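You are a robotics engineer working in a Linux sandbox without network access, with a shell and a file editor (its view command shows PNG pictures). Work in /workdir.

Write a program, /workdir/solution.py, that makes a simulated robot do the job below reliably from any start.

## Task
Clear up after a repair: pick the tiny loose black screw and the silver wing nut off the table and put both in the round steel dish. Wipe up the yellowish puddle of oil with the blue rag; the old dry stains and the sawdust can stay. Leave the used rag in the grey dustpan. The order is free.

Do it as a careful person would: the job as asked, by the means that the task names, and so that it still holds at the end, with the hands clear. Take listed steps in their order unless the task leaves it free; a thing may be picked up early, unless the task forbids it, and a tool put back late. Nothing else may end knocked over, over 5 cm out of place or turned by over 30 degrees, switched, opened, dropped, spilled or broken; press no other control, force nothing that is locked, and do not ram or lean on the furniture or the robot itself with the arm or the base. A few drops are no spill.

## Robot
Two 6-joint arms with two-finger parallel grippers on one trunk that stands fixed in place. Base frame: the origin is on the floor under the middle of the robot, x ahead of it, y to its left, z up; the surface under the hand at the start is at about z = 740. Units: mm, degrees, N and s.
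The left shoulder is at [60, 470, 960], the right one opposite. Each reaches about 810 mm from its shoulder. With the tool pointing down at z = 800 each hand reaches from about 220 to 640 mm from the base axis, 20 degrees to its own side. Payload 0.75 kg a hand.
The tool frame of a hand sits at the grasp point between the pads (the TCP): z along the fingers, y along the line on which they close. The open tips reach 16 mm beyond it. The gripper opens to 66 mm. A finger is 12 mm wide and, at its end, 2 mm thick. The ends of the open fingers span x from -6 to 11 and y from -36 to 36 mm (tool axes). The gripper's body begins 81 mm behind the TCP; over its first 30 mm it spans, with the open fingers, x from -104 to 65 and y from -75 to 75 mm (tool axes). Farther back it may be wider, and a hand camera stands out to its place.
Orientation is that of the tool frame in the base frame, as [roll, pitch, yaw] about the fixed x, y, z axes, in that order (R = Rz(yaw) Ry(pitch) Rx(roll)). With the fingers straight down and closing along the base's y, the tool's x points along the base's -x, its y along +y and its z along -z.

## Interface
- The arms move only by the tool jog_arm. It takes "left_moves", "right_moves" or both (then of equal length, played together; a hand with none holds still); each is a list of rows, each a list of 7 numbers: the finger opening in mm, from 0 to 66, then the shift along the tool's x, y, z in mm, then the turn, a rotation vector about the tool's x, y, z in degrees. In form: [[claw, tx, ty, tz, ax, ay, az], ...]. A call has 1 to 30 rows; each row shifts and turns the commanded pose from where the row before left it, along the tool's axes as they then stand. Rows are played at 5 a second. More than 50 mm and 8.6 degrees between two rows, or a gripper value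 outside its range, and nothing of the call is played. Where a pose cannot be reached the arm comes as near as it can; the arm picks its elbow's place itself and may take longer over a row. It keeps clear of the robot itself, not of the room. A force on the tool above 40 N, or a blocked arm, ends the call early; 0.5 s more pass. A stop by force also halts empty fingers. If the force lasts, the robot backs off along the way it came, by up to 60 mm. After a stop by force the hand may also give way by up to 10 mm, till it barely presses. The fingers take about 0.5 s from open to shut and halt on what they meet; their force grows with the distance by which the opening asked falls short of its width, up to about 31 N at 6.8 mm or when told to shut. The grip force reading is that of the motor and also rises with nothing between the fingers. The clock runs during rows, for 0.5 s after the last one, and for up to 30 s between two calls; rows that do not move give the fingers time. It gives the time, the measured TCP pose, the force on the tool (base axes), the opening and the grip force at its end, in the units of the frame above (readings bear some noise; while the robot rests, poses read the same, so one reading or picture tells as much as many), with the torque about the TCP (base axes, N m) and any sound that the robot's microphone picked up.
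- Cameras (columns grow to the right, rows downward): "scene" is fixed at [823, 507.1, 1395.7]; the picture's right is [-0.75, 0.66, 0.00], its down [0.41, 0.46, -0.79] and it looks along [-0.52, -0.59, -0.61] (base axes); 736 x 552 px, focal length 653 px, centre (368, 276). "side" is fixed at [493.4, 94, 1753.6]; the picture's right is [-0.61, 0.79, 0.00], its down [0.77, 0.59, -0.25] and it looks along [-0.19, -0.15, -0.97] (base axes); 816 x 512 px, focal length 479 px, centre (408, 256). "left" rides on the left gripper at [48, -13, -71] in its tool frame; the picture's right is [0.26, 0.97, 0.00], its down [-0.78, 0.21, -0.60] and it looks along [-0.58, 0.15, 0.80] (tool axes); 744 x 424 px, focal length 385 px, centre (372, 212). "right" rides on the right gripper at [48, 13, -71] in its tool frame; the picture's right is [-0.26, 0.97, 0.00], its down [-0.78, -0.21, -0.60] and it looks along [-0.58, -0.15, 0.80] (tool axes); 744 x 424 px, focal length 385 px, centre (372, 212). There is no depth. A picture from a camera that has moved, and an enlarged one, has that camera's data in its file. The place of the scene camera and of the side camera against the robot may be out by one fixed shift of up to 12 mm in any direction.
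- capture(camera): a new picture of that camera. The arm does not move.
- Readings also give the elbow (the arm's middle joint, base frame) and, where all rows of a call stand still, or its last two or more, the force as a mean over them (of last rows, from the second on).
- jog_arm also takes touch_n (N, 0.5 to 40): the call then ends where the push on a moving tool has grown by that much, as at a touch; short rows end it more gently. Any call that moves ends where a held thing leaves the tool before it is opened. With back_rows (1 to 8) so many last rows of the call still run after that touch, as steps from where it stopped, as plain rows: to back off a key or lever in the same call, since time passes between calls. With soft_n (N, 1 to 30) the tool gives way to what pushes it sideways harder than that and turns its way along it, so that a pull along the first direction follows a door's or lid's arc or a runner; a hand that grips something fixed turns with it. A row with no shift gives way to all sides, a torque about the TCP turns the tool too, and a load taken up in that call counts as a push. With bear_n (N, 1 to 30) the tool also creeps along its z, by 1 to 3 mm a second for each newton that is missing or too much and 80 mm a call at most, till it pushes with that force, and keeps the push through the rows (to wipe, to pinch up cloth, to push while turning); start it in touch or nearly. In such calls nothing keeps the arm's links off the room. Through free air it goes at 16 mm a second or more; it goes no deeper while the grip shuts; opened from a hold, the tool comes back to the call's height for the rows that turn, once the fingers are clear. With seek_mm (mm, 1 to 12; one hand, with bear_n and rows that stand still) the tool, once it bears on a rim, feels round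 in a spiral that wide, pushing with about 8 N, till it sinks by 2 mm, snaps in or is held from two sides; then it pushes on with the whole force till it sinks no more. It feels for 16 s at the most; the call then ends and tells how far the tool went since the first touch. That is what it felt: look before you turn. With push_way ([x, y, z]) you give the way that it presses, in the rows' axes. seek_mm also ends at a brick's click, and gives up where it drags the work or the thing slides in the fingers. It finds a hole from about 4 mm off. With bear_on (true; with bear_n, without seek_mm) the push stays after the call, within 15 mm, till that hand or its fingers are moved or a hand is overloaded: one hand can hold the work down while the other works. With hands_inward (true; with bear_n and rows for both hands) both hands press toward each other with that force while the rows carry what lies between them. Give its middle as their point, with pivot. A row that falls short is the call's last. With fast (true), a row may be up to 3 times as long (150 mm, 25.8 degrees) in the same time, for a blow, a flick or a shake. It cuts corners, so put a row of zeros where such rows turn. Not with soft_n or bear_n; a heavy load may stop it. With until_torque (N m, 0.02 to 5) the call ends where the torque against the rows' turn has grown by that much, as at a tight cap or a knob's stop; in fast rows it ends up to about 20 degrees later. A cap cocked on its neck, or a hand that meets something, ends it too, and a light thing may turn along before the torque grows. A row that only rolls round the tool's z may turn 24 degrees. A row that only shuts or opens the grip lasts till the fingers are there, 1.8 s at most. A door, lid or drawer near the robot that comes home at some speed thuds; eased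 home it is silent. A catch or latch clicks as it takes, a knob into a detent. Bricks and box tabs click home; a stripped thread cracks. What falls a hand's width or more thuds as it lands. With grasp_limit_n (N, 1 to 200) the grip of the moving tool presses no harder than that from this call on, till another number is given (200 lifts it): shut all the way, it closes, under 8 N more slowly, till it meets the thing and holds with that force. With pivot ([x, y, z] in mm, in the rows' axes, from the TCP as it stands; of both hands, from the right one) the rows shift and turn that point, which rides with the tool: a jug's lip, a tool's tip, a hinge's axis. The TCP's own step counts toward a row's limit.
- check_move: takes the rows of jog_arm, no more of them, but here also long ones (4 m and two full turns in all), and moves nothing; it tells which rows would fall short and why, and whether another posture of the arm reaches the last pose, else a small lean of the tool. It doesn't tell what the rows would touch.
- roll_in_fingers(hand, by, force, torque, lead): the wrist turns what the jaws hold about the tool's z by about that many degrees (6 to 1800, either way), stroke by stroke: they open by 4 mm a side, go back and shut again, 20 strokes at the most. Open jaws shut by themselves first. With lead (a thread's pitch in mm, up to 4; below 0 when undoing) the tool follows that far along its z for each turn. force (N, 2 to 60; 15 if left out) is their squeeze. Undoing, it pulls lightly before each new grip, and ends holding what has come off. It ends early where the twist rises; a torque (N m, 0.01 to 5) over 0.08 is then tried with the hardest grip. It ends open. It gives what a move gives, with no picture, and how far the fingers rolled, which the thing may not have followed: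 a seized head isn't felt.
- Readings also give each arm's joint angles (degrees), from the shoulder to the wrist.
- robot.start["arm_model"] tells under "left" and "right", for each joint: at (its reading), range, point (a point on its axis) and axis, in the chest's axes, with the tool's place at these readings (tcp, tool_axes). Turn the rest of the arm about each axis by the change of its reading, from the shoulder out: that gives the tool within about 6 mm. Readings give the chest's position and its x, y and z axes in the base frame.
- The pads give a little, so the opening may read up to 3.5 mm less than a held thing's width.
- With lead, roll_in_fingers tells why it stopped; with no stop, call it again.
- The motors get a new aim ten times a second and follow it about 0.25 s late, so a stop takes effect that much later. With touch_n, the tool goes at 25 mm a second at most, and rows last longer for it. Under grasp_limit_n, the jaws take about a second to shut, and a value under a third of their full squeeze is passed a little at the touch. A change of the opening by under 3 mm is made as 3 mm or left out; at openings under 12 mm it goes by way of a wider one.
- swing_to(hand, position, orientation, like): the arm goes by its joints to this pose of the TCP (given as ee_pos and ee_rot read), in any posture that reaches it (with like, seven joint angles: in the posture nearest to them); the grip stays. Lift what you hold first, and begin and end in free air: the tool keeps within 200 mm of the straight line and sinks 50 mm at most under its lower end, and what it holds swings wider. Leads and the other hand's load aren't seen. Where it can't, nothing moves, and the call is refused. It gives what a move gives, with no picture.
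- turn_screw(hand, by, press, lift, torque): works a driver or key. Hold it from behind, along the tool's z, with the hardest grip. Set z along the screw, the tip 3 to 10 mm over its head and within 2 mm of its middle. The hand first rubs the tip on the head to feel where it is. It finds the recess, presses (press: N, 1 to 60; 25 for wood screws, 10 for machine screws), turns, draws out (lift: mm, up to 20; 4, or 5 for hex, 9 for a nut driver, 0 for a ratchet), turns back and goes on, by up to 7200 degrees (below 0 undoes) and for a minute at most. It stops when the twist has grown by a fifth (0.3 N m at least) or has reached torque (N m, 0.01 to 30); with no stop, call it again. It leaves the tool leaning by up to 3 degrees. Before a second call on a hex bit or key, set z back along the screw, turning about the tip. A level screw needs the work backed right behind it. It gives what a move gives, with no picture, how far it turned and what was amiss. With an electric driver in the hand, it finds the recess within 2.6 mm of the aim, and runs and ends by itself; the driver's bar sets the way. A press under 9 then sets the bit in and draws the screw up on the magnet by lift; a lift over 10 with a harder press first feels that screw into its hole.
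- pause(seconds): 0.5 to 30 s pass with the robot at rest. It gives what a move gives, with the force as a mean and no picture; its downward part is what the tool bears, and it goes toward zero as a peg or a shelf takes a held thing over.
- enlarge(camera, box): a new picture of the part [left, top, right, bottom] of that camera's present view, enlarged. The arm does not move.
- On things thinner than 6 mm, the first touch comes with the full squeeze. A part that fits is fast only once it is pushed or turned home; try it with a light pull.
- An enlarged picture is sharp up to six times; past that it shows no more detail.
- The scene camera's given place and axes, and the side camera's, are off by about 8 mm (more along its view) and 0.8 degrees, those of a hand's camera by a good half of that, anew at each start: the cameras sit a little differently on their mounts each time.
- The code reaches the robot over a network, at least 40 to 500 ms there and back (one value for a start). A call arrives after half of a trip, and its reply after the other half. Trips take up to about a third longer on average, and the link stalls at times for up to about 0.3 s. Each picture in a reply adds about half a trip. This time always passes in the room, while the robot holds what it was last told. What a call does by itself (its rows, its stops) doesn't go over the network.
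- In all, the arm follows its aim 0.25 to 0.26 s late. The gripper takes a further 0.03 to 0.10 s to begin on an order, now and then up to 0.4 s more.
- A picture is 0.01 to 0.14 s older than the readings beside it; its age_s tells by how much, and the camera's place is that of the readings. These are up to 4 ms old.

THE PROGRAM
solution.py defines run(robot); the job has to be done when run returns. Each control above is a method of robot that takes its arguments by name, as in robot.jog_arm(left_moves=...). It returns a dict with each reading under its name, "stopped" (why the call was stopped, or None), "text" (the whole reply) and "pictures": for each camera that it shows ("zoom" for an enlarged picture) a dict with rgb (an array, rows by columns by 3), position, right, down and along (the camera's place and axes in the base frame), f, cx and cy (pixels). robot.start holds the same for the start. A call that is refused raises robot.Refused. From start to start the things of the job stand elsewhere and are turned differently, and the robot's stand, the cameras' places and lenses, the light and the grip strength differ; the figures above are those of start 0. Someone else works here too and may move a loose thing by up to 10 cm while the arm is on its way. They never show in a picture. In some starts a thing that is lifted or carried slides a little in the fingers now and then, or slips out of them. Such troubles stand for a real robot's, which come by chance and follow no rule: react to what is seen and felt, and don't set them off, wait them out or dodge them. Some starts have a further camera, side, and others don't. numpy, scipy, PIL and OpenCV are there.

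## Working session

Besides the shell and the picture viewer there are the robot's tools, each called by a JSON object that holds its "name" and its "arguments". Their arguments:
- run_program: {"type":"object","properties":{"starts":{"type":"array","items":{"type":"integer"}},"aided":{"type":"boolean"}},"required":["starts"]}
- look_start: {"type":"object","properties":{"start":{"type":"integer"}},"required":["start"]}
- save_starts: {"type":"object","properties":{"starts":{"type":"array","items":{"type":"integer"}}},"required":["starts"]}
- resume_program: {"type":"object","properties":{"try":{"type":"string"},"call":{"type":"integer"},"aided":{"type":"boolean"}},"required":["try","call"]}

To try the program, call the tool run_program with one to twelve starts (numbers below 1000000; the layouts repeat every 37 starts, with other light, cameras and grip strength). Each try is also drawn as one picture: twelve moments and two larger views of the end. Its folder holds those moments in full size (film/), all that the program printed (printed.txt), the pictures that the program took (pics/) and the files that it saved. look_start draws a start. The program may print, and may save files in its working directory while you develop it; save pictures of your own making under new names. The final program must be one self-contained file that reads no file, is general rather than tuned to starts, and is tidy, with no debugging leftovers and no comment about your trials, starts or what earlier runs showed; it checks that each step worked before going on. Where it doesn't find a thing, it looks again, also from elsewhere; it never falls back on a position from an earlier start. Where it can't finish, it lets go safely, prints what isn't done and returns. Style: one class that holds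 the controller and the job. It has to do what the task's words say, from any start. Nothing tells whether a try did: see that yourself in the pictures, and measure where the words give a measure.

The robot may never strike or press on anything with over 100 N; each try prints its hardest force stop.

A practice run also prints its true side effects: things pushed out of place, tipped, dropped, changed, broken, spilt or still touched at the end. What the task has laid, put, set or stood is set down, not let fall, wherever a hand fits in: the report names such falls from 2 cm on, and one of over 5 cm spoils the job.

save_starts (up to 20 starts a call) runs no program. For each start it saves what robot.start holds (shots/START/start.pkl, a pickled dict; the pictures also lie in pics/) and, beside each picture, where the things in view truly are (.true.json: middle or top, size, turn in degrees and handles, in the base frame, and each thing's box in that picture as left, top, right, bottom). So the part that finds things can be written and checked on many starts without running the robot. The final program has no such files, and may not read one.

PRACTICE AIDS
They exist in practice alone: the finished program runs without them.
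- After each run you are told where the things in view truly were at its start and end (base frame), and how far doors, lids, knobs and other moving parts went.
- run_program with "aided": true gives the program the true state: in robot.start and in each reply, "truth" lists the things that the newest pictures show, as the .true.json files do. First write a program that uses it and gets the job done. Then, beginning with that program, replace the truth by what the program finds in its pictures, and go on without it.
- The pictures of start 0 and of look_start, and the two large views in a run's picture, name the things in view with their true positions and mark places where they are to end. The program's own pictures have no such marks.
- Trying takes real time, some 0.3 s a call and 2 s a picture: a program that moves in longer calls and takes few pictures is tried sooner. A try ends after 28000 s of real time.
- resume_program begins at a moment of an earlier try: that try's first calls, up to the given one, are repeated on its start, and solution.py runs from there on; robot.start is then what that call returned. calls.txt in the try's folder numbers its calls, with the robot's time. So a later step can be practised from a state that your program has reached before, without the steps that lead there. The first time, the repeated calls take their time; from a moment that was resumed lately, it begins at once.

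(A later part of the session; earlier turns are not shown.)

```bash
cd /workdir && sed -n 330,760p dev/core.py
```

```text
    labels, count = ndimage.label(ndimage.binary_opening(mask))
    return labels == 1 + np.bincount(labels.ravel())[1:].argmax() if count else labels > 0


def strokes(points, spacing=13.0):
    """A zigzag that sweeps the patch covered by these points."""
    middle = points.mean(0)
    axes = np.linalg.svd((points - middle)[:, :2], full_matrices=False)[2]
    along, across = ((points - middle)[:, :2] @ axes.T).T
    lanes = int(np.ptp(across) / spacing) + 1
    path = []
    for lane, offset in enumerate(across.min() + (np.arange(lanes) + 0.5) * np.ptp(across) / lanes):
        near = along[np.abs(across - offset) <= np.abs(across - offset).min() + spacing / 2]
        ends = [near.min() - 4, near.max() + 4][::1 if lane % 2 else -1]
        path += [middle + np.append(axes.T @ [end, offset], 0) for end in ends]


class Cleanup:
    """Drives both arms and all cameras, and does the job with them."""

    def __init__(self, robot):
        self.robot = robot
        self.state = robot.start
        self.fixed = [name for name in robot.start['pictures'] if name not in HANDS]
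        self.chain = {}
        for hand in HANDS:
            model, chest = robot.start['arm_model'][hand], np.array(robot.start['chest position'], float)
            axes, points = np.array(model['axis'])[JOINTS], np.array(model['point'])[JOINTS] + chest
            self.chain[hand] = SimpleNamespace(
                zero=np.array(model['at'])[JOINTS], limits=np.array(model['range'])[JOINTS],
                axes=axes / np.linalg.norm(axes, axis=1, keepdims=True), points=points, shoulder=points[1],
                tcp=np.array(model['tcp']) + chest,
                tool=Rotation.from_matrix(np.array(model['tool_axes']).T).as_matrix())
        # A hand's errors: joint offsets, shift of the arm, turn of its camera. A fixed camera's: turn, shift.
        self.error = {name: np.zeros(12 if name in HANDS else 6) for name in (*HANDS, *self.fixed)}
        self.mount = {hand: np.zeros(3) for hand in HANDS}
        self.white = {name: np.full(3, np.log(170)) for name in self.error}
        self.gap = dict.fromkeys(HANDS, OPEN)
        self.reach = dict.fromkeys(HANDS, REACH)
        self.way = {hand: np.zeros(6) for hand in HANDS}
        self.trim = {hand: np.zeros((2, 6)) for hand in HANDS}
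        self.command = {}
        self.busy = None
        self.overview = {}
        self.things = {}
        self.laid = set()
        self.doubted = {}
        self.misses = dict.fromkeys((*PARTS, 'rag'), 0)
        self.puddle = None
        self.oil = None

    # Kinematics

    def forward(self, hand, joints):
        chain = self.chain[hand]
        rotation, shift, axes, points = np.eye(3), np.zeros(3), [], []
        for axis, point, angle in zip(chain.axes, chain.points, joints - chain.zero):
            axes.append(rotation @ axis)
            points.append(rotation @ point + shift)
            step = turn(axis * angle)
            shift = shift + rotation @ (point - step @ point)
            rotation = rotation @ step
        position = rotation @ chain.tcp + shift
        jacobian = np.hstack([np.radians(np.cross(axes, position - np.array(points))), axes]).T
        return position, rotation @ chain.tool, jacobian

    def inverse(self, hand, position, rotation, joints):
        for _ in range(40):
            p, r, jacobian = self.forward(hand, joints)
            miss = np.r_[position - p, r @ turn_between(r, rotation)]
            if np.abs(miss).max() < 0.002:
                break
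            step = np.linalg.solve(jacobian.T @ jacobian + 1e-4 * np.eye(6), jacobian.T @ miss)
            joints = joints + step / max(1, np.abs(step).max() / 15)
        return joints

    def joints(self, hand):
        rotation = Rotation.from_euler('xyz', self.state[hand + '_ee_rot'], degrees=True).as_matrix()
        return self.inverse(hand, np.array(self.state[hand + '_ee_pos'], float), rotation,
                            np.array(self.state[hand + '_joint angles'], float)[JOINTS])

    def pose(self, hand, joints=None):
        """Where the tool really is at these joint readings."""
        error = self.error[hand]
        position, rotation, _ = self.forward(hand, (self.joints(hand) if joints is None else joints) + error[:6])
        return position + error[6:9], rotation

    def joints_for(self, hand, position, rotation, joints):
        """The joint readings that put the tool there, or as far out toward there as the arm reaches."""
        error = self.error[hand]
        position = position - error[6:9]
        wrist = position - WRIST * rotation[:, 2] - self.chain[hand].shoulder
        excess = 1 - np.sqrt(self.reach[hand] ** 2 - wrist[2] ** 2) / np.linalg.norm(wrist[:2])
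        position = position - max(excess, 0) * at_height(wrist, 0)
        return self.inverse(hand, position, rotation, joints + error[:6]) - error[:6]

    def within_limits(self, hand, joints, margin):
        low, high = self.chain[hand].limits.T
        return np.all((joints > low + margin) & (joints < high - margin))

    @staticmethod
    def facing(direction, lean):
        """Fingers down and leaning toward a direction, with the camera looking that way too."""
        bearing = np.degrees(np.arctan2(direction[1], direction[0]))
        return turn([0, 0, bearing]) @ turn([0, -lean, 0]) @ np.diag([-1.0, 1.0, -1.0])

    def station(self, hand, radius, bearing, height, lean, heading):
        outward, ahead = (turn([0, 0, angle if hand == 'right' else -angle])[:, 0] for angle in (bearing, heading))
        return at_height(self.chain[hand].shoulder + radius * outward, height), self.facing(ahead, lean)

    # Planning

    def clearance(self, points, besides=None):
        """Distance of points from the robot's plank and from the rigid things on the table."""
        z = points[..., 2]
        gaps = [np.maximum(points[..., 0] - PLANK_FRONT, np.maximum(z - PLANK_TOP, TABLE + 22 - z))]
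        for name, thing in self.things.items():
            if name == 'dish':
                wall = np.interp(z, [DISH_FLOOR, DISH_RIM], [60, 72])
                gaps.append(np.maximum(np.abs(apart(points, thing.position) - wall) - 4, z - DISH_RIM))
            elif name == 'dustpan':
                x, y, h = np.moveaxis((points - thing.position) @ turn([0, 0, thing.yaw]), -1, 0)
                back = np.abs(x + 82) - 9, np.abs(y) - 125, h - 53
                sides = np.abs(x - 24) - 110, np.abs(np.abs(y) - 122) - 5, h - np.minimum(53, 45 - 0.3 * x)
                handle = np.abs(x + 147) - 63, np.abs(y) - 14, h - 64
                gaps += [np.max(box, 0) for box in (back, sides, handle)]
            elif name in PARTS and name != besides:
                beside = apart(points, thing.position) - SHAPES[name].size / 2
                gaps.append(np.maximum(beside, z - thing.position[2] - 20))
        return np.min(gaps, 0)

    def plan(self, hand, spots, gap, name=None, axis=None):
        """The easiest clear attitude that puts the fingertips on all these spots, closing across axis, or None."""
        spots, chain = np.atleast_2d(spots), self.chain[hand]
        outward = at_height(spots.mean(0) - chain.shoulder, 0)
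        leans = [(0, 0)] + [(lean, side) for lean in range(3, 64, 3) for side in range(0, 360, 15)]
        lean, side, roll = np.array([(*leaning, roll) for leaning in leans for roll in range(-80, 81, 10)], float).T
        hinges = np.c_[np.sin(np.radians(side)), np.cos(np.radians(side)), 0 * side] * lean[:, None]
        rotations = (self.facing(outward, 0) @ Rotation.from_rotvec(-hinges, degrees=True).as_matrix()
                     @ Rotation.from_rotvec(roll[:, None] * UP, degrees=True).as_matrix())
        rise = -(rotations[:, 2] @ finger_points(gap, [0]).T).min(1)
        offsets = rise[:, None] * UP - TIP * rotations[:, :, 2] * [1, 1, 0] * 0.7
        wrists = spots[:, None] + offsets - WRIST * rotations[:, :, 2] - self.error[hand][6:9]
        stretch = np.linalg.norm(wrists - chain.shoulder, axis=2).max(0)
        uneven = np.abs(rotations[:, 2, 1])
        askew = 0 * lean if axis is None else np.abs(rotations[:, :, 1] @ axis)
        cost = lean / 12 + np.abs(roll) / 120 + 6 * uneven + 8 * askew ** 2 + np.maximum(stretch - EASY_REACH, 0) / 30
        order = np.flatnonzero((stretch < self.reach[hand]) & (uneven * gap < 3.5) & (askew < 0.6))
        points = hand_points(hand, gap)
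        body = offsets[order, None] + points @ rotations[order].transpose(0, 2, 1)
        above_table = spots[0, 2] + body[:, points[:, 2] < -40, 2].min(1) - TABLE - 6
        room = np.min([above_table, *(self.clearance(spot + body, name).min(1) for spot in spots)], 0)
        order, cost = order[room > 1], (cost[order] + np.maximum(14 - room, 0) ** 2 / 25)[room > 1]
        mirror = np.sign(chain.axes[0, 2])
        for cost, i in sorted(zip(cost, order))[:20]:
            guess = np.array([mirror * np.degrees(np.arctan2(outward[1], outward[0])), 20, 90, 0, 70, mirror * roll[i]])
            if self.within_limits(hand, self.joints_for(hand, spots.mean(0) + offsets[i], rotations[i], guess), 5):
                return SimpleNamespace(hand=hand, rotation=rotations[i], offset=offsets[i], cost=cost,
                                       position=spots[0] + offsets[i])
        return None

    @staticmethod
    def cheapest(plans):
        return min((plan for plan in plans if plan), key=lambda plan: plan.cost, default=None)

    def easiest(self, grasps, next_step):
        """The best of these grasps, favouring a hand that can also do the next step."""
        return min(filter(None, grasps), key=lambda grasp: grasp.cost + (0 if next_step(grasp.hand) else 2.5),
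                   default=None)

    def plan_in_dish(self, hand, name):
        """A place on the dish's floor; only if neither hand fits in that far, one a little above it."""
        for height in (0, 10, 20):
            plans = {h: self.plan_at_level(h, name, DISH_FLOOR + height) for h in HANDS}
            if any(plans.values()):
                break
        return plans[hand]

    def plan_at_level(self, hand, name, level):
        centre = at_height(self.things['dish'].position, level)
        toward = self.facing(self.chain[hand].shoulder - centre, 0)
        spots = [centre - radius * (turn([0, 0, angle]) @ toward[:, 0])
                 for radius, angle in ((24, 90), (24, -90), (32, 42), (32, -42), (28, 135), (28, -135))]
        return self.cheapest(self.plan(hand, spot, RELEASE[name], name) for spot in spots)

    def plan_on_table(self, hand, name, shared):
        """A free place on the table to leave a thing at: a near one, or one that both hands reach."""
        spots = plane_grid(FREE_TABLE, 20, TABLE).reshape(-1, 3)
        free = np.minimum(self.footing(spots, name), spots[:, 0] - PLANK_FRONT - 30)
        if name in PARTS and self.oil is not None and len(self.oil):
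            free = np.minimum(free, apart(spots[:, None], self.oil).min(1) + 15)
        marks = [self.chain[h].shoulder for h in HANDS] if shared else [self.pose(hand)[0]]
        distance = np.max([apart(spots, mark) for mark in marks], 0)
        for spot in spots[np.argsort(distance - 4 * np.minimum(free, 90 if name == 'rag' else 60))[:12]]:
            plans = {h: self.plan(h, spot, RELEASE[name], name) for h in (HANDS if shared else [hand])}
            if all(plans.values()):
                return plans[hand]
        return None

    def footing(self, points, besides=None):
        """Distance along the table from the dish, the dustpan and the parts; below zero inside them."""
        gaps = [np.full(points.shape[:-1], np.inf)]
        for name, thing in self.things.items():
            if name == 'dish':
                gaps.append(apart(points, thing.position) - 75)
            elif name == 'dustpan':
                x, y, _ = np.moveaxis((points - thing.position) @ turn([0, 0, thing.yaw]), -1, 0)
                gaps.append(np.maximum(np.abs(x - 24) - 110, np.abs(y) - 123))
                gaps.append(np.maximum(np.abs(x + 147) - 63, np.abs(y) - 13))
            elif name in PARTS and name != besides:
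                gaps.append(apart(points, thing.position) - SHAPES[name].size / 2)
        return np.min(gaps, 0)

    def support(self, point):
        """Height of what lies under a point."""
        if 'dish' in self.things and apart(point, self.things['dish'].position) < 66:
            return DISH_FLOOR
        return TABLE + (4 if self.in_dustpan(point) else 0)

    def in_dustpan(self, points):
        if 'dustpan' not in self.things:
            return False
        pan = self.things['dustpan']
        x, y, _ = np.moveaxis((points - pan.position) @ turn([0, 0, pan.yaw]), -1, 0)
        return (np.abs(x - 24) < 110) & (np.abs(y) < 123)

    # Motion

    def aim(self, hand, joints):
        """The pose to command for these joint readings: it leads them by their sag and friction."""
        position, rotation, _ = self.forward(hand, joints)
        lever = apart(position - WRIST * rotation[:, 2], self.chain[hand].shoulder) / 1000
        lead = self.trim[hand] + [[-0.17, -0.11 - 5.11 * lever, -0.68, -0.17, -0.29, -0.18],
                                  [0.17, 0.57 - 1.67 * lever, 0.06, 0.17, 0.2, 0.18]]
        return self.forward(hand, joints + lead.mean(0) + self.way[hand] * (lead[1] - lead[0]) / 2)[:2]

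    def synchronise(self, hand):
        """Rows are steps from the commanded pose, so make that pose a known one."""
        self.way[hand] = np.zeros(6)
        position, rotation = self.command[hand] = self.aim(hand, self.joints(hand))
        with suppress(self.robot.Refused):
            self.state = self.robot.swing_to(
                hand=hand, position=position.tolist(), like=list(self.state[hand + '_joint angles']),
                orientation=Rotation.from_matrix(rotation).as_euler('xyz', degrees=True).tolist())

    def jog(self, hand, rows):
        """Play these rows. Tells whether they all ran."""
        for first in range(0, len(rows), 30):
            self.state = self.robot.jog_arm(**{hand + '_moves': np.array(rows[first:first + 30], float).tolist()})
            if self.state['stopped']:
                position, rotation = self.pose(hand)
                stretch = np.linalg.norm(position - WRIST * rotation[:, 2] - self.chain[hand].shoulder)
                if 'force' in self.state['stopped'] and stretch > EASY_REACH:
                    # In a nearly straight arm the joints' friction reads as a large force.
                    self.reach[hand] = min(self.reach[hand], stretch) - 4
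                self.synchronise(hand)
                return False
        return True

    def move(self, hand, *poses, step=35.0, free=True):
        """Go through these poses in straight lines. Tells whether the hand got there."""
        path = [self.joints(hand)]
        origin, facing = self.pose(hand, path[0])
        for position, rotation in poses:
            swivel = turn_between(facing, rotation)
            count = int(max(np.linalg.norm(position - origin) / step, np.linalg.norm(swivel) / 6.5)) + 1
            for share in np.arange(1, count + 1) / count:
                path.append(self.joints_for(hand, origin + (position - origin) * share,
                                            facing @ turn(swivel * share), path[-1]))
            origin, facing = position, rotation
        if not self.within_limits(hand, np.array(path[1:]), 1):
            return False
        rows = []
        for before, joints in zip(path, path[1:]):
            self.way[hand] = np.clip(self.way[hand] + (joints - before) / 0.08, -1, 1)
            (p0, r0), (p1, r1) = self.command[hand], self.aim(hand, joints)
            spin = turn_between(r0, r1)
            parts = int(max(np.linalg.norm(p1 - p0) / 48, np.linalg.norm(spin) / 8.3)) + 1
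            rows += [[self.gap[hand], *((p1 - p0) @ r0 @ turn(spin * i / parts) / parts), *(spin / parts)]
                     for i in range(parts)]
            self.command[hand] = p1, r1
        if not self.jog(hand, rows):
            return False
        if np.linalg.norm(self.pose(hand)[0] - self.pose(hand, path[-1])[0]) > (12 if free else 25):
            self.synchronise(hand)
            return False
        if free:
            lag = np.clip(path[-1] - self.joints(hand), -0.5, 0.5) * [self.way[hand] == -1, self.way[hand] == 1]
            self.trim[hand] = np.clip(self.trim[hand] + 0.6 * lag, -1, 1)
        return True

    def travel(self, hand, position, rotation, lowest, step=35.0):
        """Go up, across at the lowest clear height from lowest on, and down. The hand turns along with the arm."""
        origin, facing = self.pose(hand)
        shares = np.linspace(0, 1, 31)
        places = origin + (position - origin) * shares[:, None]
        frames = [self.facing(place - self.chain[hand].shoulder, 0) for place in places]
        own = frames[0].T @ facing
        swivel = turn_between(own, frames[-1].T @ rotation)
        rotations = [frame @ own @ turn(swivel * share) for frame, share in zip(frames, shares)]
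        swept = places[:, None] * [1, 1, 0] + hand_points(hand, self.gap[hand]) @ np.transpose(rotations, (0, 2, 1))
        height = lowest
        while height < CRUISE and self.clearance(swept + height * UP).min() < 10:
            height += 4
        up, *across = [(at_height(places[i], max(height, places[i, 2])), rotations[i]) for i in (0, 10, 20, 30)]
        return ((origin[2] > height - 2 or self.move(hand, up, step=step)) and self.move(hand, *across, step=step)
                and (position[2] >= height or self.move(hand, (position, rotation), step=step)))

    def approach(self, hand, place, heights, free=True):
        """Go down toward a place in stages, with a look round after each. Tells whether the way stayed clear."""
        return all(self.move(hand, (place.position + height * UP, place.rotation), step=14, free=free)
                   and not self.disturbed(hand) for height in heights)

    def touch_down(self, hand, place, depth, push):
        """Sink on a place in short steps, to depth below it at most, till the hand pushes on something.

        Returns the position that was last aimed at, or None if the hand was stopped.
        """
        free_force = np.clip(self.state[hand + '_contact_force'][2], 4, 7)
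        for height in np.arange(4, -depth - 1, -2):
            if not self.move(hand, (place.position + height * UP, place.rotation), free=False):
                return None
            if self.state[hand + '_contact_force'][2] > free_force + push:
                break
        return place.position + height * UP

    def grip(self, hand, gap):
        self.gap[hand] = float(gap)
        for _ in range(2):
            if self.jog(hand, [[gap, 0, 0, 0, 0, 0, 0]] * 2):
                break

    def holds(self, hand):
        return self.gap[hand] == 0 and self.state[hand + '_finger_gap'] > 0.5

    def park(self, hand):
        """Take an empty hand up and out of the way."""
        for _ in range(3):
            position, rotation = self.pose(hand)
            if position[2] < CRUISE - 60:
                self.move(hand, (position + 45 * UP, rotation), step=12)
            self.gap[hand] = OPEN
            if self.travel(hand, *self.station(hand, *PARK), CRUISE):
                break
        self.synchronise(hand)

    # Cameras

    def look(self, camera, box=None):
        if box is None:
            picture = self.robot.capture(camera=camera)['pictures'][camera]
        else:
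            picture = self.robot.enlarge(camera=camera, box=[float(v) for v in box])['pictures']['zoom']
        rgb = np.asarray(picture['rgb'], np.float32)
        axes = np.array([picture[key] for key in ('right', 'down', 'along')], float)
        view = SimpleNamespace(
            camera=camera, rgb=rgb, shade=np.log(cv2.cvtColor(rgb, cv2.COLOR_RGB2GRAY) + 3), white=self.white[camera],
            f=picture['f'], centre=np.array([picture['cx'], picture['cy']], float),
            given=(np.array(picture['position'], float), axes))
        if camera in HANDS:
            view.joints = self.joints(camera)
            view.read = self.forward(camera, view.joints)[:2]
        return self.correct(view)

    def correct(self, view):
        """Give a view the camera's real place and axes."""
        (position, axes), error = view.given, self.error[view.camera]
        if view.camera in HANDS:
            (p0, r0), (p1, r1) = view.read, self.pose(view.camera, view.joints)
            r2 = r1 @ turn(error[9:])
            view.position = p1 + TIP * r1[:, 2] + r2 @ ((position - p0) @ r0 + self.mount[view.camera] - TIP * UP)
            view.axes = axes @ r0 @ r2.T
        else:
            view.position, view.axes = position + error[3:], axes @ turn(error[:3]).T
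        return view

    def zoom(self, camera, point, radius):
        """A list with an enlarged view of the surroundings of a point, or an empty one if they are out of sight."""
        whole = self.overview[camera]
        if camera in HANDS:
            whole = self.correct(SimpleNamespace(**{**vars(whole), 'joints': self.joints(camera)}))
        corners = project(whole, point + np.r_[ring(radius, 0), ring(radius / 2, radius / 2)])
        low, high = np.clip([corners.min(0) - 10, corners.max(0) + 10], 0, whole.shade.shape[::-1])
        return [self.look(camera, [*low, *high])] if np.all(high - low > 20) else []

    def observe(self, point, radius):
        """Fresh views of the surroundings of a point, from the fixed cameras and from the idle hands."""
        idle = [hand for hand in HANDS if hand != self.busy]
        for hand in idle:
            position = self.station(hand, *PARK)[0]
            ahead = point - position
            heading = turn([0, 0, np.clip(np.degrees(np.arctan2(ahead[1], ahead[0])), -75, 75)])[:, 0]
            upright = self.facing(heading, 0)
            sight = upright @ turn([0, -24, 0])[:, 2]
            rotation = Rotation.align_vectors([ahead + 40 * heading - 70 * UP], [sight])[0].as_matrix() @ upright
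            if np.linalg.norm(turn_between(self.pose(hand)[1], rotation)) > 4:
                self.move(hand, (position, rotation))
        return [view for camera in (*self.fixed, *idle) for view in self.zoom(camera, point, radius)]

    def tour(self, stations):
        """Views from the fixed cameras and from both hands at these stations."""
        views = [self.look(camera) for camera in self.fixed]
        for hand in HANDS:
            for station in stations:
                self.move(hand, self.station(hand, *station))
                views.append(self.look(hand))
            self.park(hand)
        return views

    def calibrate_mount(self, hand, views):
        """Find how the hand's camera sits against the fingers, from their outline."""
        view, shade = views[-1], np.max([v.shade for v in views], axis=0)
        points, outward = finger_edges(self.state[hand + '_finger_gap'])
        position, rotation = self.pose(hand, view.joints)
        shift = np.zeros(3)
        for span in (12, 5, 2, 0.8, 0.3):
            shifts, image = lattice(shift, span, 13), np.exp(blur(shade, 0.7 + span / 3))
            inside, outside = (
                sample(image, project(view, position + (points + aside * outward - shifts[:, None]) @ rotation.T))
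                for aside in (-0.25 - span / 6, 0.25 + span / 6))
            shift = shifts[(outside - inside).sum(1).argmax()]
        self.mount[hand] = shift

    def calibrate(self, views):
        """Find the errors of arms and cameras by making all views agree on the table's speckle."""
        for hand in HANDS:
            self.calibrate_mount(hand, [view for view in views if view.camera == hand])
        step = 1.25
        grid = plane_grid(BENCH, step, TABLE)
        spread = np.concatenate([[3, 1, 1, 5, 1.5, 4, 2, 2, 3, 0.4, 0.4, 0.4] if name in HANDS else [0.6] * 3 + [9] * 3
```

```bash
cd /workdir && sed -n 760,1180p dev/core.py
```

```text
        spread = np.concatenate([[3, 1, 1, 5, 1.5, 4, 2, 2, 3, 0.4, 0.4, 0.4] if name in HANDS else [0.6] * 3 + [9] * 3
                                 for name in self.error])
        cuts = np.cumsum([len(error) for error in self.error.values()])[:-1]

        def misfit(errors):
            self.error = dict(zip(self.error, np.split(errors, cuts)))
            terms = [errors / spread]
            for view in views:
                self.correct(view)
                if view.camera in HANDS:
                    terms.append((self.pose(view.camera, view.joints)[0] - view.read[0]) / 10)
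            for a, b, in_a, in_b in links:
                terms.append((project(b, on_plane(a, in_a, TABLE)) - in_b).ravel() / 2)
                terms.append((project(a, on_plane(b, in_b, TABLE)) - in_a).ravel() / 2)
            return np.concatenate(terms)

        for reach in (44, 36, 8):
            grains = [grain(self.correct(view), grid) for view in views]
            links = []
            for i, a in enumerate(views):
                for j, b in enumerate(views[:i]):
                    pairs = match_grain(grains[i], grains[j], reach)
                    if pairs is not None:
                        spots = grid[0, 0] + np.insert(pairs * step, 2, 0, axis=2)
                        links.append((a, b, project(a, spots[:, 0]), project(b, spots[:, 1])))
            start = np.concatenate(list(self.error.values()))
            misfit(least_squares(misfit, start, loss='soft_l1', x_scale=spread, max_nfev=15).x)
        for camera, white in self.white.items():
            table = np.vstack([sample(view.rgb, project(view, grid))[bare]
                               for view, (_, bare) in zip(views, grains) if view.camera == camera])
            if len(table):
                white[:] = np.log(np.median(table, axis=0) + 3)
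        self.overview = {view.camera: view for view in views}

    # Finding things

    def candidates(self, name, views, box):
        """The likeliest places of a rigid thing in this part of the bench."""
        if name in PARTS:
            grid = plane_grid(box, 1.5, TABLE + 6)
            merit = specks(views, grid, name == 'screw') * self.could_lie_at(name, grid)
            seeds = grid[merit > 0][np.argsort(-merit[merit > 0])[:10]]
            return fit_shape(name, views, [at_height(seed, self.support(seed)) for seed in seeds], 12)
        counts = np.ceil(np.subtract(box[2:], box[:2]) / 220)
        span = np.max(np.subtract(box[2:], box[:2]) / counts) / 2
        return fit_shape(name, views, plane_grid(box, 2 * span, TABLE).reshape(-1, 3) + [span, span, 0], span)

    def detect(self, name, views, box):
        """Look for a thing in this part of the bench and remember it. Returns it, or None."""
        if name == 'rag':
            thing = self.detect_rag(views, box)
        else:
            fits = self.candidates(name, views, box)
            if name in PARTS:
                thing = next(filter(None, (self.confirm(name, fit.position, 9) for fit in fits)), None)
            else:
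                thing = next((fit for fit in fits if fit.score > SHAPES[name].sure), None)
        if thing:
            self.things[name] = thing
        return thing

    def confirm(self, name, place, span, expected=False):
        """The part, if enlarged views show it within span of this place. Where it is expected, less proof will do."""
        views = self.observe(place, span + 24)
        part = examine(name, views, place, span) if len(views) > 1 else None
        return part if part and part.score > SHAPES[name].sure * (LENIENCE if expected else 1) else None

    def could_lie_at(self, name, points):
        near = np.min([apart(points, self.chain[hand].shoulder) for hand in HANDS], 0) < 730
        others = [self.things[part] for part in PARTS if part != name and part in self.things]
        return np.all([near, points[..., 0] > PLANK_FRONT, *(apart(points, part.position) > 12 for part in others)], 0)

    def detect_rag(self, views, box):
        step = 3.0
        grid = plane_grid(box, step, TABLE + 10)
        cloth = ndimage.binary_fill_holes(largest(colour_maps(views, grid)[0] > 0.55))
        if cloth.sum() * step ** 2 < 3000:
            return None
        depth = ndimage.distance_transform_edt(np.pad(cloth, 1))[1:-1, 1:-1] * step
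        return SimpleNamespace(position=grid[cloth].mean(0), points=grid[cloth], depth=depth[cloth])

    def find(self, name):
        """See a thing afresh: first where it last was, then all over the bench, from one set of places and another."""
        last = self.things.pop(name, None)
        if last and name in PARTS:
            part = self.confirm(name, at_height(last.position, self.support(last.position)), 24, name in self.laid)
            if part:
                self.things[name] = part
                return part
        if last:
            radius = 250 if name == 'rag' else 120
            extent = radius + (0 if name == 'rag' else SHAPES[name].size / 2)
            if self.detect(name, self.observe(last.position, extent), square(last.position, radius)):
                return self.things[name]
        for stations in (SURVEY, SEARCH):
            if self.detect(name, self.tour(stations), BENCH):
                return self.things[name]
        return None

    def still_there(self, name, seen):
        """Whether to reach for a thing: the hand sees it, or it was doubted before and found at this place again."""
        place, doubted = self.things[name].position, self.doubted.pop(name, None)
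        if seen or (doubted is not None and apart(place, doubted) < 10):
            return True
        self.doubted[name] = place
        return False

    def has_moved(self, name):
        """Whether the dish or the dustpan is now somewhere else."""
        if name not in self.things:
            return False
        last = self.things[name]
        views = self.observe(last.position, 110 + SHAPES[name].size / 2)
        still = fit_shape(name, views, [last.position], SHAPES[name].step)[0]
        now = self.candidates(name, views, square(last.position, 110))[0]
        if (apart(now.position, last.position) > 8 and now.merit > 1.6 * still.merit
                and now.score > SHAPES[name].sure * LENIENCE):
            self.things[name] = now
        return self.things[name] is now

    def disturbed(self, hand):
        """Whether the dish or the dustpan, if near enough to get in this hand's way, is now somewhere else."""
        here = self.pose(hand)[0]
        return any([self.has_moved(name) for name in VESSELS
                    if name in self.things and apart(here, self.things[name].position) < SHAPES[name].size + 150])

    def detect_oil(self, views):
        """Update the points where there is oil. The first time, that is the largest oily patch on the table."""
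        if self.puddle is None:
            grid = plane_grid(BENCH, 2.0, TABLE)
            patch = largest((colour_maps(views, grid)[1] > 0.17) & (self.footing(grid) > 0))
            if patch.sum() > 100:
                self.puddle = self.oil = grid[patch]
        else:
            grid = plane_grid(square(self.puddle.mean(0), 110), 2.0, TABLE)
            _, oil, seen = colour_maps(views, grid)
            distance = apart(grid[:, :, None], self.puddle[::7]).min(2)
            left = ndimage.binary_opening((oil > np.where(distance < 8, 0.1, 0.17)) & (distance < 50), np.ones((2, 2)))
            hidden = ~seen & (apart(grid[:, :, None], self.oil[::3]).min(2, initial=np.inf) < 3)
            self.oil = grid[left | hidden]

    # Carrying

    def carry(self, hand, name, planner):
        """Take a held thing to above the place that the planner gives. Returns that place, or None."""
        for _ in range(4):
            place = self.holds(hand) and planner()
            if not place:
                break
            arrived = self.travel(hand, at_height(place.position, CARRY[name]), place.rotation, CARRY[name], step=25)
            self.things[name].position = at_height(self.pose(hand)[0], TABLE)
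            if arrived and self.holds(hand) and not self.disturbed(hand):
                return place
        return None

    def lower(self, hand, name, planner):
        """Bring a held thing to just above the place that the planner gives. Returns that place, or None."""
        for _ in range(3):
            place = self.carry(hand, name, planner)
            if not place or (self.approach(hand, place, STAGES[name], free=name in PARTS) and self.holds(hand)):
                return place
        return None

    def set_down(self, hand, name, planner):
        """Stand the held thing where the planner says and lift the fingers off it. Tells whether that was done."""
        place = self.lower(hand, name, planner)
        if not place:
            return False
        self.touch_down(hand, place, 2, 3)
        self.synchronise(hand)
        spot = self.pose(hand)[0] - place.offset
        self.things[name].position = at_height(spot, self.support(spot))
        if self.holds(hand):
            self.laid.add(name)
        self.grip(hand, RELEASE[name])
        self.move(hand, (self.pose(hand)[0] + 30 * UP, place.rotation), step=10)
        return True

    def put_on_table(self, hand, name, shared):
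        self.set_down(hand, name, lambda: self.plan_on_table(hand, name, shared))

    @contextmanager
    def handling(self, hand, name):
        """While a hand is at a thing. However that ends, what it still holds is set down and the hand is parked."""
        self.busy = hand
        self.laid.discard(name)
        try:
            yield
        finally:
            with suppress(self.robot.Refused):
                self.put_on_table(hand, name, shared=False)
            if self.gap[hand] == 0:
                self.grip(hand, RELEASE[name])
            self.park(hand)
            self.busy = None

    # The screw and the wing nut

    def in_dish(self, name):
        return (name in self.things and 'dish' in self.things
                and apart(self.things[name].position, self.things['dish'].position) < 64)

    def sight(self, hand, name, span, like=None):
        """See a part again with the hand that is over it. Tells whether it is there."""
        place = self.things[name].position
        views = self.zoom(hand, place, span + SHAPES[name].size)
        part = examine(name, views, place, span, like) if views else None
        if part and part.score > SHAPES[name].sure * LENIENCE:
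            self.things[name] = part
        return self.things[name] is part

    def plan_grasp(self, hand, name):
        return self.plan(hand, self.things[name].position, 30, name, self.things[name].axis)

    def pick_part(self, grasp, name):
        """Look at a part from close above, lower the fingers round it and lift it. Tells whether it came along."""
        hand = grasp.hand
        self.gap[hand] = 30.0
        if not (self.travel(hand, grasp.position + 110 * UP, grasp.rotation, CRUISE)
                and self.approach(hand, grasp, (62, 32))
                and self.still_there(name, self.sight(hand, name, 9, self.things[name]))):
            return False
        grasp = self.plan_grasp(hand, name) or grasp
        grasp.position = self.things[name].position + grasp.offset
        for _ in range(4):
            if not self.move(hand, *[(grasp.position + height * UP, grasp.rotation) for height in (36, 8)], step=8):
                return False
            along, across, _ = (grasp.position - self.pose(hand)[0]) * [1, 1, 0] @ grasp.rotation
            if self.disturbed(hand):
                return False
            if abs(along) < 2 and abs(across) < 3.5:
                break
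        self.touch_down(hand, grasp, 4 + 2 * min(self.misses[name], 3), 3.5 + min(self.misses[name], 3))
        self.synchronise(hand)
        self.grip(hand, 0)
        if self.holds(hand):
            self.move(hand, (grasp.position + 25 * UP, grasp.rotation), step=8)
        self.misses[name] += not self.holds(hand)
        return self.holds(hand)

    def put_in_dish(self, hand, name):
        """Set the held part down in the dish, or for the other hand. Tells whether it is then seen in the dish."""
        if self.set_down(hand, name, lambda: self.plan_in_dish(hand, name)):
            return self.sight(hand, name, 12) and self.in_dish(name)
        self.put_on_table(hand, name, shared=True)
        return False

    def check_part(self, name):
        """See where a part is now. One that was set down in the dish, and shows nowhere else, is still in it."""
        stowed = self.things[name] if name in self.laid and self.in_dish(name) else None
        if not self.find(name) and stowed:
            self.things[name] = stowed

    def stow_part(self, name):
        """Put a part in the dish, by way of the other hand if need be."""
        for _ in range(9):
            if name not in self.things or 'dish' not in self.things or self.in_dish(name):
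                break
            grasp = self.easiest((self.plan_grasp(hand, name) for hand in HANDS),
                                 lambda hand: self.plan_in_dish(hand, name))
            if not grasp:
                break
            with self.handling(grasp.hand, name):
                seen = self.pick_part(grasp, name) and self.put_in_dish(grasp.hand, name)
            if self.has_moved('dish') or not seen:
                self.check_part(name)

    # The rag

    def plan_pinch(self, hand):
        rag = self.things['rag']
        merit = np.minimum(rag.depth, 35) - 0.5 * apart(rag.points, rag.position)
        merit -= 2 * np.maximum(apart(rag.points, self.chain[hand].shoulder) - 685, 0)
        merit -= 2 * np.maximum(30 - self.clearance(rag.points), 0)
        for i in np.argsort(-merit)[:400:40]:
            pinch = self.plan(hand, at_height(rag.points[i], self.support(rag.points[i]) + 2), 50)
            if pinch and rag.depth[i] > 8:
                pinch.cost += apart(rag.points[i], rag.position) / 10
                return pinch
        return None

    def pick_rag(self, pinch):
        """Pinch up a fold of the rag, if it still lies there. Tells whether it came along."""
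        hand, spot = pinch.hand, pinch.position - pinch.offset
        self.gap[hand] = 50.0
        if not (self.travel(hand, pinch.position + 110 * UP, pinch.rotation, CRUISE)
                and self.approach(hand, pinch, (62, 25), free=False)):
            return False
        bare = colour_maps([self.look(hand)], plane_grid(square(spot, 18), 2.0, spot[2] + 4))[2]
        if not self.still_there('rag', bare.mean() < 0.15):
            return False
        self.move(hand, (pinch.position + 8 * UP, pinch.rotation), step=10, free=False)
        self.touch_down(hand, pinch, 2 + 2 * min(self.misses['rag'], 3), 3 + 2 * min(self.misses['rag'], 3))
        self.grip(hand, 0)
        if self.holds(hand):
            self.move(hand, (pinch.position + 100 * UP, pinch.rotation), step=15)
        self.misses['rag'] += not self.holds(hand)
        return self.holds(hand)

    def is_wiped(self):
        return self.oil is not None and len(self.oil) < 3

    def plan_wipe(self, hand):
        return self.plan(hand, np.vstack([self.oil.mean(0), strokes(self.oil)]), 4)

    def plan_in_dustpan(self, hand):
        return self.plan(hand, at_height(self.things['dustpan'].position, TABLE + 18), RELEASE['rag'])

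    def wipe(self, hand):
        """Press the rag on the oil, sweep it to and fro, lift it aside and see what is left."""
        wiping = self.lower(hand, 'rag', lambda: self.plan_wipe(hand))
        if not wiping:
            return
        pressed = self.touch_down(hand, wiping, 4, 3)
        if pressed is not None:
            path = strokes(self.oil) + wiping.offset
            self.move(hand, *[(at_height(spot, pressed[2]), wiping.rotation) for spot in (*path, *path[-2::-1])],
                      step=12, free=False)
        self.things['rag'].position = at_height(self.pose(hand)[0], TABLE)
        inward = at_height(self.chain[hand].shoulder - wiping.position, 0)
        wiping.position += inward * min(170 / np.linalg.norm(inward), 1 - 280 / np.linalg.norm(inward))
        if self.carry(hand, 'rag', lambda: wiping):
            self.detect_oil(self.observe(self.puddle.mean(0), 110))

    def put_in_dustpan(self, hand):
        """Set the rag down in the dustpan, or for the other hand."""
        if not self.set_down(hand, 'rag', lambda: self.plan_in_dustpan(hand)):
            self.put_on_table(hand, 'rag', shared=True)

    def is_discarded(self):
        return ('rag' in self.things and 'rag' in self.laid
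                and np.mean(self.in_dustpan(self.things['rag'].points)) > 0.9)

    def use_rag(self):
        """Wipe up the oil and leave the rag in the dustpan, passing it between the hands if need be."""
        wipes = 0
        for _ in range(9):
            wet = self.oil is not None and not self.is_wiped() and wipes < 6
            if 'rag' not in self.things or (not wet and (self.is_discarded() or 'dustpan' not in self.things)):
                break
            pinch = self.easiest(map(self.plan_pinch, HANDS), self.plan_wipe if wet else self.plan_in_dustpan)
            if not pinch:
                break
            hand = pinch.hand
            with self.handling(hand, 'rag'):
                if self.pick_rag(pinch):
                    while wet and self.holds(hand) and self.plan_wipe(hand):
                        self.wipe(hand)
                        wipes += 1
                        wet = not self.is_wiped() and wipes < 6
                    if wet:
                        self.put_on_table(hand, 'rag', shared=True)
                    elif 'dustpan' in self.things:
                        self.put_in_dustpan(hand)
            self.has_moved('dustpan')
            self.find('rag')
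            if self.puddle is not None:
                self.detect_oil(self.observe(self.puddle.mean(0), 110))

    # The job

    def detect_missing(self, views):
        for name in THINGS:
            if name not in self.things:
                self.detect(name, views, BENCH)
        if self.puddle is None:
            self.detect_oil(views)

    def knows_all(self):
        return len(self.things) == len(THINGS) and self.puddle is not None

    def survey(self):
        """Look over the bench, calibrate on those views, and find the things of the job."""
        for hand in HANDS:
            self.synchronise(hand)
            self.park(hand)
        views = self.tour(SURVEY)
        self.calibrate(views)
        self.detect_missing(views)
        if not self.knows_all():
            self.detect_missing(self.tour(SEARCH))

    def review(self):
        """See that both parts are still in the dish, and look again for anything that is lost."""
        self.has_moved('dish')
        for name in PARTS:
            self.check_part(name)
        if not self.knows_all():
            self.detect_missing(self.tour(SURVEY + SEARCH))

    def undone(self):
        checks = {**{f'the {name} is not in the dish': self.in_dish(name) for name in PARTS},
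                  'the oil is not wiped up': self.is_wiped(), 'the rag is not in the dustpan': self.is_discarded()}
        return [fault for fault, done in checks.items() if not done]

    @staticmethod
    def attempt(step, *arguments):
        """Run one step of the job; if it breaks off, the others still get their turn."""
        try:
            step(*arguments)
        except Exception as error:
            print(f'The step {step.__name__} broke off: {error!r}')

    def work(self):
        self.attempt(self.survey)
        for _ in range(3):
            for name in PARTS:
                self.attempt(self.stow_part, name)
            self.attempt(self.use_rag)
            self.attempt(self.review)
            if not self.undone():
                break
        print('Not done: ' + '; '.join(self.undone()) + '.' if self.undone() else 'Done.')


def run(robot):
    Cleanup(robot).work()
```

```bash
cd /workdir && ls runs/020* | head -40; ls runs | tail -30; cat dev/devcls.py; cat dev/noside.py; cat dev/build.sh; cat dev/an.py
```

```text
runs/020_start159238:
calls.txt
film
film.png
log.txt
pics
printed.txt
shots.pkl
solution.py

runs/020_start289622:
calls.txt
film
film.png
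log.txt
pics
printed.txt
shots.pkl
solution.py

runs/020_start449652:
calls.txt
film
film.png
log.txt
pics
printed.txt
shots.pkl
solution.py

runs/020_start575865:
calls.txt
film
film.png
log.txt
pics
printed.txt
shots.pkl
solution.py

017_start328
017_start439
017_start550
017_start661
017_start772
017_start883
018_start144049
018_start163986
018_start310363
018_start601778
018_start661
018_start691200
018_start77595
018_start927114
019_start104020
019_start112159
019_start206106
019_start374720
019_start438872
019_start69682
019_start813094
019_start893420
020_start159238
020_start289622
020_start449652
020_start575865
020_start660957
020_start719637
020_start733334
020_start759756


import resource, pickle, time, traceback, copy
TN={'screw':'hex socket screw','wing nut':'wing nut','dish':'steel parts dish','dustpan':'dustpan_top','rag':'shop rag'}
class Spy:
    def __init__(s,robot,dev): s._r=robot; s._d=dev; s.start=robot.start; s.Refused=robot.Refused
    def __getattr__(s,k):
        f=getattr(s._r,k)
        def g(**kw):
            r=f(**kw); s._d.note(r)
            if r.get('stopped'): s._d.log('   !!',k,r['stopped'][:110])
            return r
        return g
_fit_shape=fit_shape; _examine=examine
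DEV=None; NOSIDE=False
def _rest(name,f): return [L[0].pieces is f.pieces for L in SHAPES[name].lies].index(True)
def _err(name,f):
    tp=DEV.tp(name); return None if tp is None else (f.position-tp)[:2].round(0)
def fit_shape(name,views,seeds,span):
    fs=_fit_shape(name,views,seeds,span); d=DEV
    if not fs or not views or not d or span<9 or (len(views)<5 and name not in PARTS): return fs
    f=fs[0]
    d.log('   fit %s v%d.. n%d -> %s yaw %.0f rest %d score %.2f next %s | err %s'%(name,views[0].id,len(views),f.position.round(0),f.yaw,_rest(name,f),f.score,[round(float(g.score),2) for g in fs[1:] if apart(g.position,f.position)>10],_err(name,f)))
    return fs
def examine(name,views,place,span,like=None):
    f=_examine(name,views,place,span,like); DEV.log('   ex %s v%d n%d %s -> %.2f r%d yaw %.0f d %s err %s'%(name,views[0].id,len(views),place.round(0),f.score,_rest(name,f),f.yaw,(f.position-place)[:2].round(0),_err(name,f))); return f
class Dev(Cleanup):
    def __init__(s, robot):
        global DEV; DEV=s
        s.f=open('log.txt','w'); s.shots=[]; s.T={}; s.fits=[]; s.tag=''; s.ex=[]
        super().__init__(Spy(robot,s)); s.note(robot.start)
        if NOSIDE: s.fixed.remove('side'); del s.error['side'], s.white['side']
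    def note(s,r):
        for t in r.get('truth',[]) or []: s.T[t['name']+('_top' if 'top' in t else '')]=t
    def tp(s,name):
        t=s.T.get(TN[name]); return None if t is None else np.array(t.get('top',t.get('centre')),float)
    def log(s,*a): print(*a,file=s.f,flush=True)
    def look(s,camera,box=None):
        v=super().look(camera,box); v.tag=s.tag; v.id=len(s.shots); v.gap=s.state.get(camera+'_finger_gap'); v.T=dict(s.T); c=copy.copy(v); c.rgb=cv2.imencode('.png',v.rgb.astype(np.uint8))[1]; del c.shade; s.shots.append(c); return v
    def move(s,hand,*poses,**kw):
        ok=super().move(hand,*poses,**kw); p,R=s.pose(hand)
        if getattr(s,'quiet',None) is not None: s.quiet.append((p,s.state[hand+'_contact_force']))
        elif not ok or p[2]<830: s.log('%5.1f %s -> %s err %s lean %.0f F %s gap %.1f'%(s.state['clock'],hand,poses[-1][0].round(0),(p-poses[-1][0]).round(1),np.degrees(np.arccos(-R[2,2])),s.state[hand+'_contact_force'],s.state[hand+'_finger_gap']), '' if ok else 'FAILED')
        return ok
    def grip(s,hand,gap):
        super().grip(hand,gap); s.log('%5.1f %s grip %s -> %.1f/%.1f %s'%(s.state['clock'],hand,gap,s.state[hand+'_finger_gap'],s.state[hand+'_gripper_force'],s.pose(hand)[0].round(1)))
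    def touch_down(s,hand,place,depth,push):
        s.quiet=[]; r=super().touch_down(hand,place,depth,push); q=s.quiet; s.quiet=None
        s.log('%5.1f %s touch %s:'%(s.state['clock'],hand,place.position.round(0)),' '.join('%.1f/%.0fN'%(p[2]-place.position[2],F[2]) for p,F in q),'xy',(s.pose(hand)[0]-place.position)[:2].round(1),'F',s.state[hand+'_contact_force'],'' if r is not None else 'FAILED'); return r
    def has_moved(s,name):
        r=super().has_moved(name)
        if r: s.log('   MOVED',name,s.things[name].position.round(0),round(s.things[name].score,2),s.tp(name))
        return r
    def detect_oil(s,views):
        super().detect_oil(views); s.log('   oil v%d..'%views[0].id,None if s.oil is None else (len(s.oil),s.oil.mean(0).round(0) if len(s.oil) else ''))
    def detect_rag(s,views,box):
        r=super().detect_rag(views,box); s.log('   rag v%d..'%views[0].id,r and (r.position.round(0),len(r.points)*9,round(float(np.mean(s.in_dustpan(r.points))),2)),s.tp('rag')); return r
    def calibrate(s,views):
        super().calibrate(views)
        s.log('cal')
        for k,v in s.error.items(): s.log(k,v,s.mount.get(k),np.exp(s.white[k]).round(0))
    def attempt(s,step,*a):
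        try: step(*a)
        except Exception: s.log(traceback.format_exc()); print('BROKE')
    def still_there(s,name,seen):
        if not seen: s.log('   !! doubt',name,s.things[name].position.round(0),s.tp(name))
        return super().still_there(name,seen)
    def save(s):
        for v in s.shots[:12+len(s.fixed)]: s.correct(v)
        pickle.dump(dict(shots=s.shots,T=s.T,error=s.error,mount=s.mount,fits=s.fits,puddle=s.puddle),open('shots.pkl','wb'))
def _traced(n):
    f=getattr(Dev,n)
    def g(s,*a,**k):
        s.tag=n; s.log('%5.1f > %s %s'%(s.state['clock'],n,[x for x in a if isinstance(x,str)])); return f(s,*a,**k)
    setattr(Dev,n,g)
for _n in('pick_part','put_in_dish','set_down','park','review','find','pick_rag','wipe','put_in_dustpan','tour'): _traced(_n)
def run(robot):
    np.set_printoptions(precision=2,suppress=True,linewidth=200)
    c=Dev(robot)
    try: job(c)
    except Exception: c.log(traceback.format_exc()); raise
    finally: c.log('cpu %.0f mem %.0f'%(time.process_time(),resource.getrusage(0).ru_maxrss/1024)); c.save()
def job(c): c.work()
import os
NOSIDE=int(os.getcwd().split("start")[-1])%2==1
#!/bin/sh
cd /workdir; cat "$@" > solution.py
import sys,re,glob
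for d in sys.argv[1:]:
    L=open(d+'/log.txt').read().split('\n'); out=[]; tours=0
    for l in L:
        m=re.search(r'ex (wing nut|screw) v\d+ n(\d) .*?-> ([\d.]+)',l)
        if m and float(m[3])<{'screw':.5,'wing nut':.37}[m[1]]: out.append(l)
        elif '> tour' in l:
            tours+=1
            if tours>1: out.append(l)
        elif any(k in l for k in('FAILED','!!','MOVED','None','Traceback','Error')) and not l.startswith(('scene','side')): out.append(l)
        elif re.search(r'grip 0 -> 0\.[0-4]',l): out.append(l)
    g=[m[1] for l in L if (m:=re.search(r'grip 0 -> ([\d.]+)',l))]
    oil=[m[1] for l in L if (m:=re.search(r'oil v\d+\.\. \((\d+)',l))]
    print('==',d,'grips',g,'oil',oil,'wipes',sum('> wipe' in l for l in L),'picks',sum('> pick_' in l for l in L),L[-2][:30])
    for l in out: print('    ',l.strip()[:170])
```

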